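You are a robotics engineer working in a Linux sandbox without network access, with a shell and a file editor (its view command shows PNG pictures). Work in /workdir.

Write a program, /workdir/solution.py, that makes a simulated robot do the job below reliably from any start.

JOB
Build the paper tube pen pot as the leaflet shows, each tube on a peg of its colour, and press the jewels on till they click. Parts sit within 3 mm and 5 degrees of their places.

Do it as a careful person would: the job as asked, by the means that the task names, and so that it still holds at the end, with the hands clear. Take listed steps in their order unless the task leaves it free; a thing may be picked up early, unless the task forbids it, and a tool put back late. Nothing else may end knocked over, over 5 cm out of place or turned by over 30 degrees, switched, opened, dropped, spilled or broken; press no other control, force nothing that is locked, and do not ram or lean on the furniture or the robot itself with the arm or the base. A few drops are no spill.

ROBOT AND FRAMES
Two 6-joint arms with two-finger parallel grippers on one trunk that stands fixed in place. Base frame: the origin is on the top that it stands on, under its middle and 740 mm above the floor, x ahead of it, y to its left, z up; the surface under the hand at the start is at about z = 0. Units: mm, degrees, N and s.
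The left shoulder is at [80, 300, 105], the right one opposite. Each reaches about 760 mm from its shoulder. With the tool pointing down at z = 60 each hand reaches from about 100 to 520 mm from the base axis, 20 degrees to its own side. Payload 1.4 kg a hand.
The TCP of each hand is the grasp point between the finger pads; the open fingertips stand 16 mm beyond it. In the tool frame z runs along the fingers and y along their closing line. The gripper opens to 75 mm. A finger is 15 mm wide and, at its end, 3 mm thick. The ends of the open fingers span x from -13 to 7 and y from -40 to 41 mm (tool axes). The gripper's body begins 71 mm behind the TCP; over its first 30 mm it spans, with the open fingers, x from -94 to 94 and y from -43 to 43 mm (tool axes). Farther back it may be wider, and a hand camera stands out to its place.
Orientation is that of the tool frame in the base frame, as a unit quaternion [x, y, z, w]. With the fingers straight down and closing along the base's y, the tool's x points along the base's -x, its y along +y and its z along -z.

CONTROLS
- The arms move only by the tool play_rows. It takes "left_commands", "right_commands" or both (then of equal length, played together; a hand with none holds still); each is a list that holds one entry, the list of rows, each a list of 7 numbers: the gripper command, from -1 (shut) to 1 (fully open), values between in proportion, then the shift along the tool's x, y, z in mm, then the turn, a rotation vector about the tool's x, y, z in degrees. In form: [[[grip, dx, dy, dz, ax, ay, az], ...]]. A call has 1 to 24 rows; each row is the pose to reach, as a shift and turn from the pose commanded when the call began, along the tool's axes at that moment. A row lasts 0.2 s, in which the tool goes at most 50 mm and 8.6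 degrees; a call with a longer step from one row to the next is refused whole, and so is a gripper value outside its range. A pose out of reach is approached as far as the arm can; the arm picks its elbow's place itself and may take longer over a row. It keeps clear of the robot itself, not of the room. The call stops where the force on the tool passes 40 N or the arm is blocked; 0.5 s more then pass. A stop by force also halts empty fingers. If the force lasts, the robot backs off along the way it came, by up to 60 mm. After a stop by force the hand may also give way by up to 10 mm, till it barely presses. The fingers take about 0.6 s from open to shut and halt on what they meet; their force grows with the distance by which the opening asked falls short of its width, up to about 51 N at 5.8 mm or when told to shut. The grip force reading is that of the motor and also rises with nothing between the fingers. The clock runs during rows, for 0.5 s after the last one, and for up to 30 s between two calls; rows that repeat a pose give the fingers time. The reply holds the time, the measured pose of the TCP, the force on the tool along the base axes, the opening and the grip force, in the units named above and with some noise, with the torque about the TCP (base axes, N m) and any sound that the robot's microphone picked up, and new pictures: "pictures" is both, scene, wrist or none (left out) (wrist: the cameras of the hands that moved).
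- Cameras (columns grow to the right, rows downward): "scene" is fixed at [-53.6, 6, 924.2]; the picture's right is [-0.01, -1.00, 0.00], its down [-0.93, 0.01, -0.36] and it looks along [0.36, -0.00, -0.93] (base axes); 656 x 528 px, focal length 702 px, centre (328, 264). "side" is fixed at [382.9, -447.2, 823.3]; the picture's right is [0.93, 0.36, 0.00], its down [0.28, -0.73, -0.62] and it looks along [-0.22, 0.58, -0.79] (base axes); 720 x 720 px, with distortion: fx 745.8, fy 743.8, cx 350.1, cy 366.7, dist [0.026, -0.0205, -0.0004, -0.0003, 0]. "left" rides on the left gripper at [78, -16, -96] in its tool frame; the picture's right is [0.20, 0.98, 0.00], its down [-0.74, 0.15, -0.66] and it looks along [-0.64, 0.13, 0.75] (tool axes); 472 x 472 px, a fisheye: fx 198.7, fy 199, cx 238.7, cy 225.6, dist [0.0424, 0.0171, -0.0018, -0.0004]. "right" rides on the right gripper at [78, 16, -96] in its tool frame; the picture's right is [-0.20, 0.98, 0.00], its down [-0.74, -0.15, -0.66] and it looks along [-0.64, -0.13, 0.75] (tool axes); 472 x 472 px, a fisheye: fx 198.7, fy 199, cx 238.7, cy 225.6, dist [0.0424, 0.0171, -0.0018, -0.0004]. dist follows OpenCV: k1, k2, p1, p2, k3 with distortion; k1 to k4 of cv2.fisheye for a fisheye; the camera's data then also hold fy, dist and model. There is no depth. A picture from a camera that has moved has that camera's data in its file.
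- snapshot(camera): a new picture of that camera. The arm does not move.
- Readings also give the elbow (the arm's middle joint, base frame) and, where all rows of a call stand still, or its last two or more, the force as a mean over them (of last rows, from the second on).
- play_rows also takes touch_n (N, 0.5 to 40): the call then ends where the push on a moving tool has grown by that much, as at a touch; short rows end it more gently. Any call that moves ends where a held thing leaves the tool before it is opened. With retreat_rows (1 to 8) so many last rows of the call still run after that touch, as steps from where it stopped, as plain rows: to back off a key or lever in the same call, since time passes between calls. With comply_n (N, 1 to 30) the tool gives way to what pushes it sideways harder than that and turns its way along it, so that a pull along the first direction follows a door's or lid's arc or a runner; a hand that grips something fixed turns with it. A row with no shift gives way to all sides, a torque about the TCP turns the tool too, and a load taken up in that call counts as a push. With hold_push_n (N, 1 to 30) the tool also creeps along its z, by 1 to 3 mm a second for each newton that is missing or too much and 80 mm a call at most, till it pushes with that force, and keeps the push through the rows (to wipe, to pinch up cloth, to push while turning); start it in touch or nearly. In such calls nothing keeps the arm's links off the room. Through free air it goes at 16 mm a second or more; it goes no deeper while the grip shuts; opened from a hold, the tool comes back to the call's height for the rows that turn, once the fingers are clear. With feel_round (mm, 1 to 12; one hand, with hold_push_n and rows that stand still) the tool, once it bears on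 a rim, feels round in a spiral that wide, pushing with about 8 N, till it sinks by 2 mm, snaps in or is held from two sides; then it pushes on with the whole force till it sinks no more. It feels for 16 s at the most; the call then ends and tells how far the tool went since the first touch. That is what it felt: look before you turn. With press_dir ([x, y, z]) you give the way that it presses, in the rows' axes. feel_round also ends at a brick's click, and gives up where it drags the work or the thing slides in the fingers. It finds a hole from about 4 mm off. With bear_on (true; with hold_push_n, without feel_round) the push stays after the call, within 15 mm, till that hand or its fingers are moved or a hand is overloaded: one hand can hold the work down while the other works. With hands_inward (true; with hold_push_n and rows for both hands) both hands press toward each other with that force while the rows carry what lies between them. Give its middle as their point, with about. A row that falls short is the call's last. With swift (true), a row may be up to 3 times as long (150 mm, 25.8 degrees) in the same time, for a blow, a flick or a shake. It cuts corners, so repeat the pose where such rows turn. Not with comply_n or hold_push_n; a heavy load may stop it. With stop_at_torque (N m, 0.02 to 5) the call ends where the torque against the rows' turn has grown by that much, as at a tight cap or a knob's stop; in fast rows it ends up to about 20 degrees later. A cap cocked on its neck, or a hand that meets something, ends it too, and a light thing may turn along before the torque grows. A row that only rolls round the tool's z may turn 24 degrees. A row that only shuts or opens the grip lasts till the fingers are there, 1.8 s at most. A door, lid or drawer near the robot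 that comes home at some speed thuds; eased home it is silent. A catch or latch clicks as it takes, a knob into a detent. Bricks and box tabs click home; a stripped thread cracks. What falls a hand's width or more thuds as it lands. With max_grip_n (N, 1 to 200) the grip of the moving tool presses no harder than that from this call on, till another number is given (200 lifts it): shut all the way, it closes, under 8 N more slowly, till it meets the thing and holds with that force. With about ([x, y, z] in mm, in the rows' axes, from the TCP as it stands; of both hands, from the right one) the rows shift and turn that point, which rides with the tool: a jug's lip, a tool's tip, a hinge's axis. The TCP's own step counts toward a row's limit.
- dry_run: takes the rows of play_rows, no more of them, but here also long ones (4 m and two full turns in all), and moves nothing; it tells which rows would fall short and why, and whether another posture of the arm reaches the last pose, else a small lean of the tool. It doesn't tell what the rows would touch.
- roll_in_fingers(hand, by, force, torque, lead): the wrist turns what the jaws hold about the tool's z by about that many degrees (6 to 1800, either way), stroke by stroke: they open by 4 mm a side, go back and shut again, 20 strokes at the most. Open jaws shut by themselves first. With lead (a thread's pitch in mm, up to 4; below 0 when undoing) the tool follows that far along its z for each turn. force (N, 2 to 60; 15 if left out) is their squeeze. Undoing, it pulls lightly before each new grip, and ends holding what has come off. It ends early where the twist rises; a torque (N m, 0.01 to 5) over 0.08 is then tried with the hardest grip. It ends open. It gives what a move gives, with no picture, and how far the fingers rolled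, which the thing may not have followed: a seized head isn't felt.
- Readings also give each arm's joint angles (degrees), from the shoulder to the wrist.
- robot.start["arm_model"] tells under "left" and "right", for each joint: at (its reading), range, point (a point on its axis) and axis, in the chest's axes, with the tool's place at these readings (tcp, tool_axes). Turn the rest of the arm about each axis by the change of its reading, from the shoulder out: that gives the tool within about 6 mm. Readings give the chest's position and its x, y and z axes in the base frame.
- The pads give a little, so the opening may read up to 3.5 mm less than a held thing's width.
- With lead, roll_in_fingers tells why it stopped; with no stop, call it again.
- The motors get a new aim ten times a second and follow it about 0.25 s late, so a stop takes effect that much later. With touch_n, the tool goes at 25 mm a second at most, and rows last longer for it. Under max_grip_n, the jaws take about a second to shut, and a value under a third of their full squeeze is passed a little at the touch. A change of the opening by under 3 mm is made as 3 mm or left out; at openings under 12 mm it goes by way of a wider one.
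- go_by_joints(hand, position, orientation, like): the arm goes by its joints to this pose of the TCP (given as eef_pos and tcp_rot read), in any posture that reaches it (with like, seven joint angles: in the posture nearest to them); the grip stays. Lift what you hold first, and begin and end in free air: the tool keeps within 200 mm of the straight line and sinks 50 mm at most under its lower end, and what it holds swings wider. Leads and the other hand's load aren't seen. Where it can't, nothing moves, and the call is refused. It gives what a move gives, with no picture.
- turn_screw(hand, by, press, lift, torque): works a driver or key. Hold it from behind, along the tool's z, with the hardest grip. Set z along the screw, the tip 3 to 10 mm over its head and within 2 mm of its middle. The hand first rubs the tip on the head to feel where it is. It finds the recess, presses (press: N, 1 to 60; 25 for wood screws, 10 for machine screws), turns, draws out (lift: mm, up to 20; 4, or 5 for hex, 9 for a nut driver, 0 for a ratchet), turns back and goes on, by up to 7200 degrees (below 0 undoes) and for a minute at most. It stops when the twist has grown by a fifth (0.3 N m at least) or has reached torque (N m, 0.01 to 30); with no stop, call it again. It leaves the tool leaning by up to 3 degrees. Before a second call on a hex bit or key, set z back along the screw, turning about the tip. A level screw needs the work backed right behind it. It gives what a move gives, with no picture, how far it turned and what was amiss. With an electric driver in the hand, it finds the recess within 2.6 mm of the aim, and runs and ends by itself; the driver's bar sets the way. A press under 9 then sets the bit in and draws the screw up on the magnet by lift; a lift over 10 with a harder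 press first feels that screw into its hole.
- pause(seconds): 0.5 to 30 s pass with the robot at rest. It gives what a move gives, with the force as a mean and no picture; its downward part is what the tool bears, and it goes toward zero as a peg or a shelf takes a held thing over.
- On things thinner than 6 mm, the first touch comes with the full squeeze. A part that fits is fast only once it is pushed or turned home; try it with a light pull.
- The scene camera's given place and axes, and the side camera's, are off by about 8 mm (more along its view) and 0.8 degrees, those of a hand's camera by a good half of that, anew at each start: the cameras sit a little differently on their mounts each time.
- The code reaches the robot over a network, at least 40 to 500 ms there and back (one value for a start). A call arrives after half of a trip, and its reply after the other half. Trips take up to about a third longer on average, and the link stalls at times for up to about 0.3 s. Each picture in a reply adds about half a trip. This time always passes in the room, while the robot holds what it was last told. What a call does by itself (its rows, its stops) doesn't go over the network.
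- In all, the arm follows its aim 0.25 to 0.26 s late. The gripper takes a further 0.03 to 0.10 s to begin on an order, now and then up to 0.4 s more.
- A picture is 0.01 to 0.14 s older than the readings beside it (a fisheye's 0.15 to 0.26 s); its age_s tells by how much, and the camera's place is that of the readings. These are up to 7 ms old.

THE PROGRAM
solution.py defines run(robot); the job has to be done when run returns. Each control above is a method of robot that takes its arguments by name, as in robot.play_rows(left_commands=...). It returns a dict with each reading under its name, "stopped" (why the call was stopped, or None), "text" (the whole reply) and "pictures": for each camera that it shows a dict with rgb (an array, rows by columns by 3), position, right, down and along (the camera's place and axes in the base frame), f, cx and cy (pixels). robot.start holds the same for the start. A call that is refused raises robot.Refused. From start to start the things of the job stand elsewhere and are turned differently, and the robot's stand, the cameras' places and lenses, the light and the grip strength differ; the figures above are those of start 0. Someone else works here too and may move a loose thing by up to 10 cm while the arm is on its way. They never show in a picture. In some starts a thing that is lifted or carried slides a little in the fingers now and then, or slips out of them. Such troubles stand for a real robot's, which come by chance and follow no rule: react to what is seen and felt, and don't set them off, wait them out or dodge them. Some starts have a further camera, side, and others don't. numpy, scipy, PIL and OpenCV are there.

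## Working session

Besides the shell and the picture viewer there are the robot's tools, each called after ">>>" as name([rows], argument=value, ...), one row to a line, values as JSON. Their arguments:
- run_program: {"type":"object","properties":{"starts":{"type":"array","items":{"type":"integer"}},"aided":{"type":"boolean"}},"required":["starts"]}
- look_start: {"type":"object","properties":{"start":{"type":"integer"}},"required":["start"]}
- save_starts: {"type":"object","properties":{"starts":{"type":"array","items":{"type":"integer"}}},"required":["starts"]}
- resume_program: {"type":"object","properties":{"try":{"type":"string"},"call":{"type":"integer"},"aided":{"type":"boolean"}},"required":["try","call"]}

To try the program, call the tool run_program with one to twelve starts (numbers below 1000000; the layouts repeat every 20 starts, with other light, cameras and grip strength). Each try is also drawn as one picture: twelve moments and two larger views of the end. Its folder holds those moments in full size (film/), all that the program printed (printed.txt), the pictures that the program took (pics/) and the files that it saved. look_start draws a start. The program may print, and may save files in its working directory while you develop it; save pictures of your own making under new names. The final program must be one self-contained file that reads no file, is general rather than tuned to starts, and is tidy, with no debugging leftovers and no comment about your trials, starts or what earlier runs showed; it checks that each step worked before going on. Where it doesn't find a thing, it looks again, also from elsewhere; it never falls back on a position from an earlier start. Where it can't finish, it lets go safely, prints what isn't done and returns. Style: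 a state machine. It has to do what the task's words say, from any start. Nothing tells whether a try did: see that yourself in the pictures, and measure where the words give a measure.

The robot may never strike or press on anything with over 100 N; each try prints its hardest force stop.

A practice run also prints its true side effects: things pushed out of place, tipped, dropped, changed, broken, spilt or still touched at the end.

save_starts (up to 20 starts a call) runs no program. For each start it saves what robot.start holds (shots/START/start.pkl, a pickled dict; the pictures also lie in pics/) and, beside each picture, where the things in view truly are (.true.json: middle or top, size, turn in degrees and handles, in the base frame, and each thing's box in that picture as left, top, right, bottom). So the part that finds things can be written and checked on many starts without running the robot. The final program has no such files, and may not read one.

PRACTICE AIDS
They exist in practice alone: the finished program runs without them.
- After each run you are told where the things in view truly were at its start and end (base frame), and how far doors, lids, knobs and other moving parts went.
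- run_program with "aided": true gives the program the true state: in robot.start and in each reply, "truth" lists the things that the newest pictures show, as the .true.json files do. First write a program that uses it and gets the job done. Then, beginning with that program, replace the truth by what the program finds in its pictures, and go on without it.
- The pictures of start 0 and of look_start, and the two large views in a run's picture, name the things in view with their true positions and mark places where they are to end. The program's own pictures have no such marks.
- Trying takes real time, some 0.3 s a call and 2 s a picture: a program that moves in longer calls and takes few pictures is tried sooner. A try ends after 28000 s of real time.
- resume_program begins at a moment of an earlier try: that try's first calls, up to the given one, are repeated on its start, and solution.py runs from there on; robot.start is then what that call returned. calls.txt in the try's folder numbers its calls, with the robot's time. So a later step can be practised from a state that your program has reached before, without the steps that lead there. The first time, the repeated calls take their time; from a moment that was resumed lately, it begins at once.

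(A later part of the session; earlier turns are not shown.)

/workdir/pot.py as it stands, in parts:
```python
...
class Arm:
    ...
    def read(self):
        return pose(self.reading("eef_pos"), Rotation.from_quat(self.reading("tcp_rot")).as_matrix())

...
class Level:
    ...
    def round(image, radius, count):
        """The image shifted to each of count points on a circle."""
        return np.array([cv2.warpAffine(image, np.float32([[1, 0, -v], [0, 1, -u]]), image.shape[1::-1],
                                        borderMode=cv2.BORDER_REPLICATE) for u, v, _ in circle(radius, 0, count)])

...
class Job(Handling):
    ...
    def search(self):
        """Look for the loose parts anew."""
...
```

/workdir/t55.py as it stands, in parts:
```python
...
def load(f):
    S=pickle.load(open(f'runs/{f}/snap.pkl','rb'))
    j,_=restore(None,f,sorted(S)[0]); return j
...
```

```bash
cd /workdir && cat p3_parts.py; sed -n 1,80p p1_core.py
```

```text
# ---------------------------------------------------------------- parts (own frame: origin under the middle, z up)

def hoop(radius, z, count, facing=None, eye=None):
    """Points and directions along a level circle; facing +1 or -1 keeps the half toward or away from the eye."""
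    points = circle(radius, z, count)
    both = np.stack([points, np.cross(UP, points) / radius], 1)
    return both if facing is None else both[facing * points[:, :2] @ unit(eye[:2]) > 0.15 * radius]


def stretch(a, b, count):
    a, b = np.asarray(a, float), np.asarray(b, float)
    return np.stack([a + (np.arange(count)[:, None] + 0.5) / count * (b - a), np.tile(unit(b - a), (count, 1))], 1)


def flanks(radius, low, high, count, eye):
    """The two sides of an upright cylinder's outline."""
    far = length(eye[:2])
    if far < 1.3 * radius:
        return np.zeros((0, 2, 3))
    angles = np.arctan2(eye[1], eye[0]) + np.array([1, -1]) * np.arccos(radius / far)
    feet = radius * np.stack([np.cos(angles), np.sin(angles), 0 * angles], -1)
    return np.vstack([stretch(p + low * UP, p + high * UP, count) for p in feet])


def with_radius(points, radius):
    return np.c_[points, np.full(len(points), radius)]


def post(a, b, radius, top):
    return [*a[:2], *b[:2], radius, top]


def grips(pitches, spot, depth, heading=0.0):
    """Tool poses at these pitches, the pads centred on spot and their lowest corner depth below it."""
    pitches = np.asarray(pitches, float)
    tip = np.stack([0.5 * depth * (np.tan(np.radians(pitches)) - np.tan(np.radians(41 - pitches))), 0 * pitches,
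                    5.5 * np.abs(np.sin(np.radians(pitches))) - depth], -1)
    axes = tool_axes(0 * pitches, pitches)
    return pose(spot) @ spun(heading) @ pose(tip - axes @ FINGERTIP, axes)


STUDS = circle(STUD_RING, RIM_HIGH, 4, 45)


class Part:
    """A piece of the kit, and how it is handled.

    grips: tool poses that hold it; pitch: the best of their pitches, and the departure from it that costs 1;
    turns: angles about its axis that change nothing; width: between the pads; opening, squeeze: of the fingers;
    lift, drop: heights of the straight way up from its stand and down to its place;
    free: which shifts and turns a hand's picture tells where it stands;
    play, slides: how it may stir and how it may slide in the fingers; regrip: whether a slide calls for a new grip;
    misfits: how it may miss its place; leaning, narrow: the grips and the opening that get it out of a tight place;
    ends: the ways up in which it can stand; steady: the tilt up to which it counts as standing.
    """

    ridge, regrip, pitch, ends, steady = False, False, (20.0, 25.0), np.eye(4)[None], 12.0
    free, play = np.array([1, 1, 0, 0, 0, 0]), np.array([0.7, 0.5, 0.7, 0.6, 1, 0.5])
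    slides = nudges(x=span(9, 1.5), z=np.arange(-4.5, 13, 1.5), ry=span(24, 1.5))
    misfits = nudges(z=np.arange(-2, 30.0))

    def __init__(self, place, colour=None):
        self.pose, self.colour, self.placed = place, colour, False

    @property
    def spot(self):
        return self.pose[:3, 3]

    @property
    def middle(self):
        return apply(self.pose, self.high / 2 * UP)

    @property
    def tilt(self):
        return tilt_of(self.pose)

    @property
    def fallen(self):
        return self.tilt > self.steady

    @property
    def heading(self):
        return heading_of(self.pose)

    @property
    def footing(self):
        """The axes along which it is free."""
        return self.pose

    def tight_grips(self):
        return spun(np.arange(0, 360, 7.5))[:, None] @ self.leaning

    def posts(self):
        return [post(p, p, r, p[2] + r) for p, r in zip(apply(self.pose, self.balls[:, :3]), self.balls[:, 3])]


class Base(Part):
    name, ridge, free = "base", True, np.array([1, 1, 0, 0, 0, 1])

    def outline(self, eye):
        corners = circle(PEARLS * 2 ** 0.5, PEARL_Z - MAT_Z, 4, 45)
        return np.vstack([stretch(a, b, 47) for a, b in zip(corners, np.roll(corners, 1, 0))])

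    def pegs(self):
        return apply(self.pose, circle(PEG_RING, BASE_Z - MAT_Z, 12, 15))

    def posts(self):
        corners = apply(self.pose, circle(30 * 2 ** 0.5, 0, 4, 45))
        stops = apply(self.pose @ spun(np.arange(0, 360, 90.0)), [[63.5, -14, 0], [63.5, 14, 0]])
        return ([post(a, b, 31, BASE_Z) for a, b in zip(corners, np.roll(corners, 1, 0))]
                + [post(a, b, 5.5, BASE_Z - 3) for a, b in stops]
                + [post(p, p, 7, PEG_Z) for p in self.pegs()]
                + [post(*apply(self.pose, [[0, -20, 0], [0, 20, 0]]), 7, SLOT_Z)])


class Tube(Part):
    name, width, opening, squeeze, high = "tube", 2 * TUBE_R, 36.0, 12.0, TUBE_LEN
    grips = grips([14, 22, 30, 38, 46, 6], [0, 0, TUBE_LEN - 8], 8.5)
    leaning, narrow, ends = grips, 30.0, np.array([np.eye(4), pose(TUBE_LEN * UP, DOWN)])
    turns, lift, drop = np.arange(0, 360, 15.0), (0, 20, 55, 102), (20, 45, 100)
    balls = np.vstack([with_radius(grid([0], [0], np.linspace(TUBE_R, TUBE_LEN - TUBE_R, 9)), TUBE_R),
                       with_radius(circle(TUBE_R - 2, 2, 8), 2)])

    @property
    def free(self):
        return np.array([1, 1, 1, 1, 1, 0]) if self.tilt > 3 else Part.free

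    def tight_grips(self):
        if not self.fallen:
            return super().tight_grips()
        spots = apply(self.pose, grid([0], [0], np.linspace(13, TUBE_LEN - 13, 5)))
        tools = np.vstack([grips(span(36, 6), spot, 6.5, self.heading + side) for spot in spots for side in (0, 180)])
        return inverse(self.pose) @ tools[None]

    def outline(self, eye):
        top = [hoop(TUBE_R, TUBE_LEN, 24), hoop(TUBE_BORE, TUBE_LEN, 20)] if eye[2] > TUBE_LEN else [
            hoop(TUBE_R, TUBE_LEN, 40, 1, eye)]
        foot = [hoop(TUBE_R, 0, 40, 1, eye)] if eye[2] > 0 else [hoop(TUBE_R, 0, 24), hoop(TUBE_BORE, 0, 20)]
        return np.vstack(top + foot + [flanks(TUBE_R, 2, TUBE_LEN - 2, 24, eye)])

    def posts(self):
        a, b = apply(self.pose, [[0, 0, 0], [0, 0, TUBE_LEN]])
        return [post(a, b, TUBE_R, max(a[2], b[2]) + TUBE_R * np.sin(np.radians(self.tilt)))]


class Rim(Part):
    name, width, opening, squeeze, high = "rim", 26.5, 44.0, 40.0, RIM_HIGH + STUD_HIGH
    grips = np.vstack([spun(a) @ grips([14, 22, 30, 38, 6], [39.5, 0, RIM_HIGH], 14.0, h)
                       for a in (0.0, 30.0, 60.0) for h in (90.0, -90.0)])
    leaning, narrow = grips[:10], 37.0
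    turns, lift, drop = np.arange(0, 360, 90.0), (0, 14, 40, 80, 128), (0, 15, 36)
    free, play = np.array([1, 1, 0.5, 0, 0, 0]), np.array([1, 0.5, 1, 3, 3, 3])
    slides = nudges(x=span(6, 2), z=span(6, 2), rx=span(20, 2.5), ry=span(15, 3))
    misfits = nudges(x=span(6, 2), y=span(6, 2), z=np.arange(0, 9, 2), rx=span(4, 4), ry=span(4, 4))
    balls = np.vstack([with_radius(circle(RIM_R - 3, RIM_HIGH - 4, 36), 6), with_radius(circle(29, 3, 24), 3)])

    def outline(self, eye):
        return np.vstack([hoop(RIM_R, RIM_HIGH, 72), hoop(RIM_HOLE, RIM_HIGH, 60)])

    def studs(self):
        return apply(self.pose, STUDS)

    def posts(self):
        ring = apply(self.pose, circle(40, RIM_HIGH, 16))
        return [post(a, b, 12.5, max(a[2], b[2])) for a, b in zip(ring, np.roll(ring, 1, 0))]


class Divider(Part):
    name, width, opening, squeeze, high = "divider", CARD_THICK, 22.0, 40.0, CARD_LEN
    grips = grips([22, 30, 38, 46, 54, 14], [0, 0, CARD_LEN - 9], 9.0, 90.0)
    turns, lift, drop = np.array([0, 180.0]), (0, 30, 55), (0, 30, 70, 110)
    regrip, free = True, np.array([1, 0, 0, 0, 0, 1])
    misfits = nudges(y=span(6, 1), z=np.arange(-4, 34.0), rx=span(7, 1))
    balls = with_radius(grid([0], np.linspace(-22, 22, 6), np.linspace(3, CARD_LEN - 3, 12)), 3)

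    def outline(self, eye):
        front, y, top = np.sign(eye[0]) * CARD_THICK / 2, CARD_HALF, CARD_LEN
        sides = [stretch([x, s * y, 4], [x, s * y, top - 4], 30)
                 for s in (1, -1) for x in [-front if s * eye[1] > y else front]]
        ends = [stretch([x, 4 - y, z], [x, y - 4, z], 16) for x, z in ((-front, top), (front, 0))]
        near = np.sign(eye[1]) * y
        corners = [stretch([-0.6, near, z], [0.6, near, z], count) for z, count in ((top, 12), (CARD_CORNER, 8))
                   if abs(eye[1]) > 3 * abs(eye[0])]
        return np.vstack(sides + ends + corners)

    def posts(self):
        if self.tilt > 20:
            return super().posts()
        ends = apply(self.pose, grid([0], [-CARD_HALF + 1, CARD_HALF - 1], [CARD_LEN]))
        return [post(*ends, 2, ends[:, 2].max())]


class Jewel(Part):
    name, width, opening, squeeze, high = "jewel", 2 * JEWEL_R, 29.0, 45.0, JEWEL_HIGH
    leaning = np.vstack([pose([0, -a / 10, 7 + abs(a) / 5], turn([a, 0, 0])) @ grips([14, 22, 30, 38, 46], [0, 0, 0], 5.0)
                         for a in (0, 7, -7, 12, -12)])
    narrow = 25.5
    grips = grips([14, 22, 30, 38, 6], [0, 0, 7], 5.0)
    turns, lift, drop = np.arange(0, 360, 15.0), (0, 14, 40, 80, 130), (0, 14, 30)
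    regrip, pitch, misfits, steady = True, (13.0, 9.0), nudges(z=span(2, 1)), 35.0
    balls = np.vstack([[0, 0, 8, 8.5], with_radius(circle(JEWEL_R - 3, 3, 8), 3)])

    @property
    def free(self):
        return np.array([1, 1, 0.3, 0, 0, 3]) if self.fallen else Part.free

    @property
    def footing(self):
        return pose(self.middle) if self.fallen else self.pose

    @staticmethod
    def laid(spots, axes):
        """Poses with these axes in which it rests on the level of the spots, its middle over them."""
        up, side = axes[..., 2, 2], length(axes[..., 2, :2])
        low = np.min([z * up - r * side for r, z in ((JEWEL_R, 0), (JEWEL_R, JEWEL_COLLAR), (JEWEL_TABLE, JEWEL_HIGH))], 0)
        return pose(spots - axes[..., 2] * [JEWEL_HIGH / 2, JEWEL_HIGH / 2, 0] - low[..., None] * UP, axes)

    def tight_grips(self):
        """A toppled jewel is taken by its collar with the very fingertips, so that the hand can tip it either way."""
        if not self.fallen:
            return super().tight_grips()
        heading, lean, pitch = grid(self.heading + np.arange(0, 360, 7.5 if self.tilt > 150 else 180), [0, 7, -7, 12, -12],
                                    [-35, -28, -14, 0, 12, 24, 34, 41]).T
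        tools = spun(heading) @ pose(np.c_[0 * lean, -lean / 10, np.abs(lean) / 6], turn(lean[:, None] * [1, 0, 0]))
        tools = tools @ pose(axes=tool_axes(0 * pitch, pitch)) @ inverse(TIPS)
        return inverse(self.pose) @ shifted(tools, apply(self.pose, JEWEL_COLLAR / 2 * UP))[None]

    def outline(self, eye):
        rise = unit(eye)[2]
        lines = [hoop(JEWEL_R, 0, 36, 1 if rise > 0 else None, eye), flanks(JEWEL_R, 0, JEWEL_COLLAR, 4, eye),
                 hoop(JEWEL_R - 0.7 * (rise > 0), JEWEL_COLLAR, 30, 1, eye)]
        if rise > -0.6:
            return np.vstack(lines + [hoop(JEWEL_TABLE, JEWEL_HIGH, 20, -1 if eye[2] > JEWEL_HIGH else 1, eye)])
        return np.vstack(lines + [hoop(JEWEL_BORE, 0, 10)])

    def posts(self):
        middle = apply(self.pose, [0, 0, 8])
        return [post(middle, middle, JEWEL_R + 0.5, middle[2] + 8)]


class Crown(Part):
    """The rim together with the jewels on these of its studs."""

    free = np.array([1, 1, 0.5, 0, 0, 1])

    def __init__(self, rim, seats):
        super().__init__(rim.pose)
        self.pieces = [(rim, np.zeros(3))] + [(Jewel(None), STUDS[seat]) for seat in seats]

    def outline(self, eye):
        return np.vstack([piece.outline(eye - spot) + [spot, 0 * spot] for piece, spot in self.pieces])
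import copy

import cv2
import numpy as np
from scipy.ndimage import gaussian_filter
from scipy.optimize import least_squares
from scipy.spatial.transform import Rotation

# The kit, in mm, in the mat's frame: origin on the table under the pot's middle,
# u toward the leaflet, v to the left, z up.
MAT_Z = 8.0
MAT_U, MAT_V = (-80.0, 220.0), (-254.0, 254.0)
GRID_U, GRID_V, GRID = (-50.0, 200.0), (-215.0, 235.0), 50.0
BASE_HALF, BASE_Z = 60.0, 22.0
PEARLS, PEARL_Z = 57.4, 23.0
PEG_RING, PEG_Z, SLOT_Z = 41.0, 58.0, 52.0
TUBE_R, TUBE_BORE, TUBE_LEN = 9.8, 7.6, 90.0
RIM_R, RIM_HOLE, RIM_HIGH, RIM_COLLAR = 50.7, 27.0, 18.0, 8.0
STUD_RING, STUD_HIGH = 39.0, 5.0
CARD_HALF, CARD_THICK, CARD_LEN, CARD_CORNER = 25.0, 3.0, 120.0, 3.5
JEWEL_R, JEWEL_BORE, JEWEL_COLLAR, JEWEL_TABLE, JEWEL_HIGH = 8.8, 3.0, 9.0, 4.5, 16.0
JEWEL_LIES = (90.0, 121.6)  # its tilt on its collar's side and on its stone's
LEAFLET_U, LEAFLET_SLOPE = 238.0, 61.0
WALL_U, ELBOW_ROOM, ELBOW_BEND = 420.0, 520.0, 29.0
STIFFNESS = np.array([240.0, 330.0, 330.0, 45.0, 37.0, 17.0])  # N m per radian, joint by joint

COLOURS = ("gold", "black", "purple")
UP = np.array([0.0, 0.0, 1.0])
DOWN = np.diag([-1.0, 1.0, -1.0])

# A finger's sections along the tool's z: (z, x of its flared edge, thickness).
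FINGER = np.array([[-54, -92, 27], [-42, -75, 20], [-29, -54, 13], [-13, -32, 6.5], [-4, -21.5, 5], [16, -4.5, 2.5]])
FINGER_FRONT = 7.2
FINGERTIP = np.array([1.0, 0.0, 16.0])
PADS = np.array([[1, 0, 0, 0], [0, 1, 0, 0], [0, 0, 1, 9], [0, 0, 0, 1.0]])
TIPS = np.array([[1, 0, 0, 1], [0, 1, 0, 0], [0, 0, 1, 11.5], [0, 0, 0, 1.0]])
# Outline of the open fingers as the left hand's camera sees it (tool axes).
FINGER_OUTLINE = np.array([
    [[7.5, -50.9, -29.7], [7.4, -44.1, -13.1], [6.7, -39.6, 14.5],
     [5.5, -37.5, 16.0], [-3.4, -37.1, 16.0], [-21.3, -37.2, -3.9]],
    [[-18.5, 37.6, 1.3], [-5.0, 37.6, 16.2], [5.4, 37.5, 16.0],
     [6.8, 39.4, 14.6], [7.8, 43.2, -13.0], [7.8, 49.5, -28.2]]])


class Trouble(Exception):
    """A step did not work."""


class BadGrip(Trouble):
    """The held part has to be set down and taken anew."""


# ---------------------------------------------------------------- geometry

def turn(vector):
    return Rotation.from_rotvec(np.asarray(vector, float), degrees=True).as_matrix()


def turn_of(matrix):
    return Rotation.from_matrix(matrix).as_rotvec(degrees=True)


def pose(place=(0, 0, 0), axes=np.eye(3)):
    """A 4 x 4 pose, or a stack of them."""
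    out = np.zeros(np.broadcast_shapes(np.shape(place)[:-1], np.shape(axes)[:-2]) + (4, 4))
    out[..., :3, :3], out[..., :3, 3], out[..., 3, 3] = axes, place, 1
    return out


def inverse(t):
    return np.linalg.inv(t)


def apply(t, points):
    place = t[:3, 3] if t.ndim == 2 else t[..., None, :3, 3]
    return np.asarray(points, float) @ np.swapaxes(t[..., :3, :3], -1, -2) + place


def shifted(t, by):
    return pose(t[..., :3, 3] + by, t[..., :3, :3])
```

```bash
cd /workdir && cat > t64.py <<'E'
import re,glob,numpy as np
rows=[]
for f in sorted(glob.glob('runs/0[23]*/out.txt')):
    if f[5:8]<'025': continue
    L=open(f).read().split('\n'); 
    i=0
    while i<len(L):
        if '   rim [' in L[i] and i+1<len(L) and 'TEXT' in L[i+1] and 'stopped' not in L[i+1]:
            off=np.array(L[i].split('off [')[1].rstrip(']').split(),float)
            tilt=float(re.search(r'tilt=([\d.]+)',L[i-1]).group(1))
            k=i+1; F=[]
            while k<len(L) and 'TEXT' in L[k]: F.append(eval(L[k][L[k].rindex('['):])); k+=1
            rows.append((f[5:-8],off,tilt,F)); i=k
        else: i+=1
print(len(rows))
for n in (1,2):
    R=[r for r in rows if len(r[3])==n]
    print(n,len(R),'xy',np.percentile([np.hypot(*r[1][:2]) for r in R],[10,50,90,100]).round(1),'z',np.percentile([r[1][2] for r in R],[0,10,50,90,100]).round(1),'tilt',np.percentile([r[2] for r in R],[50,90,100]))
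for r in rows:
    if len(r[3])>2: print(r)
E
python t64.py; python - <<'E'
import pickle,numpy as np
np.set_printoptions(suppress=True,precision=2,linewidth=200)
M=pickle.load(open('/workdir/runs/038_start171/moves.pkl','rb'))
for m in M:
    if 489<=m[0]<=504:
        r=m[4];n=m[2]; print(m[0],m[1],np.array(m[3][n+'_commands'][0][-1]),r[n+'_eef_pos'],r[n+'_contact_force'],r[n+'_ft_torque'],r[n+'_opening'],r.get('heard'))
E
```

```text
173
1 52 xy [0.4 1.2 2.2 4.7] z [-0.1  0.6  1.2  1.7  2. ] tilt [0.2 0.4 1. ]
2 117 xy [0.3 1.  1.8 3.5] z [-0.2  0.9  1.5  2.   2.5] tilt [0.2 0.4 0.7]
('025_start75', array([-0.5, -0.9,  2.5]), 0.5, [[-1.4, -1.7, 8.8], [-1.9, -1.7, 13.5], [-2.5, -2.1, 18.9], [-3.4, -3.4, 21.2], [-1.9, -3.3, 23.2]])
('028_start145', array([-1.2, -0. ,  1.2]), 0.3, [[-0.6, 0.3, 11.1], [-0.2, 0.7, 18.1], [0.1, 0.7, 22.4], [0.8, 0.9, 23.9], [1.1, 1.3, 26.1], [1.1, 1.3, 32.9]])
('030_start157', array([-0.7, -0.3,  1.9]), 0.0, [[0.2, -0.3, 12.0], [-0.4, -0.4, 14.1], [0.1, 0.3, 22.2], [-0.3, -0.3, 22.8], [0.0, -0.4, 26.2], [0.9, 0.9, 29.8]])
('038_start171', array([0.4, 0.7, 1.2]), 0.2, [[-1.0, -0.7, 11.9], [-0.4, -0.2, 17.5], [0.4, -2.4, 22.2], [-0.7, -1.6, 25.4], [0.2, -0.7, 26.7], [0.1, -1.9, 32.1], [1.2, -1.0, 0.4]])
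489 press_on [-1.    2.3   0.35  6.83  0.07 -0.19  0.18] [313.6, -28.5, 148.7] [0.3, 1.2, 0.3] [-0.04, -0.03, 0.02] 16.8 None
490 press_on [-1.    0.21  0.8   0.13  0.03 -0.2   0.2 ] [313.4, -27.4, 149.6] [-0.5, -0.6, -1.9] [0.02, 0.01, 0.01] 16.8 None
491 press_on [-1.    2.22  0.18  7.8   0.16 -0.1  -0.33] [313.0, -26.4, 142.6] [1.3, 0.3, 0.1] [0.02, 0.02, 0.01] 16.8 None
492 press_on [-1.    3.69 -1.96  6.44  0.9   1.24 -0.21] [313.2, -26.6, 140.7] [-1.0, -0.7, 11.9] [-0.04, -0.05, 0.02] 16.8 None
493 press_on [-1.    1.86 -0.95  3.22  0.45  0.62 -0.11] [312.7, -26.8, 139.1] [-0.4, -0.2, 17.5] [0.03, 0.06, 0.01] 16.8 None
494 press_on [-1.    1.85 -0.94  3.23  0.45  0.62 -0.11] [312.5, -26.6, 138.3] [0.4, -2.4, 22.2] [0.06, 0.04, 0.04] 16.8 None
495 press_on [-1.    1.85 -0.94  3.23  0.45  0.62 -0.11] [311.8, -27.2, 135.6] [-0.7, -1.6, 25.4] [0.0, 0.01, -0.03] 16.8 None
496 press_on [-1.    1.81 -0.92  3.26  0.45  0.62 -0.11] [312.1, -27.7, 132.6] [0.2, -0.7, 26.7] [0.09, 0.02, -0.02] 16.8 None
497 press_on [-1.    1.8  -0.9   3.27  0.45  0.62 -0.11] [312.0, -27.7, 131.5] [0.1, -1.9, 32.1] [0.14, 0.08, 0.02] 16.8 snap
498 press_on [ -1.   -12.58   6.19 -22.91  -3.14  -4.36   0.79] [313.5, -25.6, 142.3] [1.2, -1.0, 0.4] [-0.03, 0.02, -0.01] 16.8 pop
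499 true_up [-1.    1.81 -0.61 -0.49  0.18  0.    0.71] [312.6, -25.6, 142.2] [1.0, 0.7, 2.6] [0.03, -0.04, -0.04] 16.8 None
500 true_up [-1.    1.72 -0.57 -0.46  0.12  0.    0.5 ] [312.2, -25.8, 142.5] [1.1, -0.1, 2.2] [-0.03, -0.03, 0.01] 16.8 None
501 true_up [-1.    1.31 -0.75 -0.36  0.1   0.    0.36] [311.3, -26.3, 142.2] [1.3, 0.8, 2.4] [0.04, 0.03, -0.01] 16.8 None
502 release [-0.18 -0.    0.   -0.   -0.   -0.   -0.  ] [309.9, -27.5, 142.0] [-0.2, -0.6, -0.1] [0.04, -0.01, -0.01] 30.8 None
503 release [ -0.18 -12.09  -0.06 -43.48   0.07  -0.02   0.14] [309.8, -29.1, 187.2] [-1.5, -0.5, -0.2] [0.03, -0.03, -0.03] 30.8 None
504 finish [  -0.18  136.06 -367.9   -79.15   18.74  -18.41   39.77] [241.5, -420.9, 219.7] [0.3, -0.2, 0.5] [0.0, 0.02, 0.01] 30.8 None
```

```bash
cd /workdir && python - <<'E'
import pickle,numpy as np,glob
np.set_printoptions(suppress=True,precision=2,linewidth=200)
A={1:[],2:[]}
for f in sorted(glob.glob('runs/0[23]*/moves.pkl')):
    if f[5:8]<'025': continue
    M=pickle.load(open(f,'rb')); seq=[]
    for i,m in enumerate(M):
        r=m[4]; n=m[2]
        if m[1]=='press_on' and m[3]['pictures']=='none' and m[3].get('touch_n') is None:
            if not seq: z0=M[i-1][4][n+'_eef_pos'][2]; f0=M[i-1][4][n+'_contact_force'][2]
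            seq.append((r[n+'_contact_force'][2],r[n+'_eef_pos'][2]-z0))
        elif seq:
            back=r[n+'_eef_pos'][2]-z0
            if len(seq)>2: print(f,f0,np.round(seq,1).tolist(),'back',round(back,1),'grip',r[n+'_grip_force'],r[n+'_opening'])
            else: A[len(seq)].append([f0,*np.ravel(seq),back,r[n+'_grip_force']])
            seq=[]
for k in A: print(k,np.percentile(A[k],[0,10,50,90,100],axis=0))
E
cat t54.py; cat t56.py
```

```text
runs/025_start75/moves.pkl 2.5 [[8.8, -3.0], [13.5, -4.6], [18.9, -6.0], [21.2, -9.4], [23.2, -15.4]] back -3.1 grip 37.1 16.8
runs/028_start145/moves.pkl 1.2 [[11.1, -2.0], [18.1, -2.7], [22.4, -3.4], [23.9, -6.3], [26.1, -8.1], [32.9, -9.2]] back -1.1 grip 38.9 16.7
runs/030_start157/moves.pkl 0.9 [[12.0, -1.5], [14.1, -2.7], [22.2, -3.6], [22.8, -6.0], [26.2, -8.1], [29.8, -9.2]] back -1.3 grip 37.8 16.9
runs/038_start171/moves.pkl 0.1 [[11.9, -1.9], [17.5, -3.5], [22.2, -4.3], [25.4, -7.0], [26.7, -10.0], [32.1, -11.1]] back -0.3 grip 40.7 16.8
1 [[-1.   7.9 -4.  -1.4 36.4]
 [-0.1  8.9 -3.1 -1.3 37.6]
 [ 1.7 10.8 -2.3 -0.9 40.5]
 [ 3.1 13.2 -2.  -0.2 43.6]
 [ 4.  14.2 -1.7  0.1 50.2]]
2 [[-1.3   6.5  -3.1   9.6  -6.7  -2.2  36.2 ]
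 [-0.5   9.2  -2.6  12.9  -4.3  -1.14 37.8 ]
 [ 0.6  10.6  -1.6  15.   -3.   -0.6  40.4 ]
 [ 2.1  12.3  -1.   17.1  -2.3   0.2  45.02]
 [ 4.1  13.4  -0.6  19.4  -1.8   1.   50.1 ]]
import sys
from dbg import *
from pot import *
L=pickle.load(open(f'runs/{sys.argv[1]}/log.pkl','rb')); ims=[]
for i in map(int,sys.argv[2].split(',')):
    v=L[i][1]; v.rgb=cv2.imdecode(v.rgb,1).astype(np.float32)
    if v.tool is None: continue
    im=big(v,1,.7); ims.append(label(im,i))
    (base,parts,fx),k,held=L[i][4:7]; print(i,[(p.spot.round(),p.placed) for p in parts if p.name=='jewel' and not p.placed])
while len(ims)%4: ims.append(ims[0]*0)
save('v/a.png',np.vstack([np.hstack(ims[i:i+4]) for i in range(0,len(ims),4)]))
import sys
from dbg import *
from pot import *
run=sys.argv[1]; a,b=map(int,sys.argv[2].split('-')); c=np.array(list(map(float,sys.argv[3].split(','))))
L=loadlog(f'runs/{run}/log.pkl'); ims=[]
for i in range(a,b+1):
    v=L[i]; p=v.project(c)
    if not v.shows(p): continue
    im=cv2.getRectSubPix(v.rgb,(48,48),tuple(map(float,p)))
    im=(255*(np.clip(cv2.resize(im,None,fx=5,fy=5,interpolation=cv2.INTER_CUBIC),0,255)/255)**.7).astype(np.uint8)
    d=v.eye-c
    ims.append(label(im,f'{i} e{np.degrees(np.arcsin(d[2]/length(d))):.0f} d{length(d):.0f}'))
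while len(ims)%6: ims.append(ims[0]*0)
save('v/a.png',np.vstack([np.hstack(ims[i:i+6]) for i in range(0,len(ims),6)]))
```

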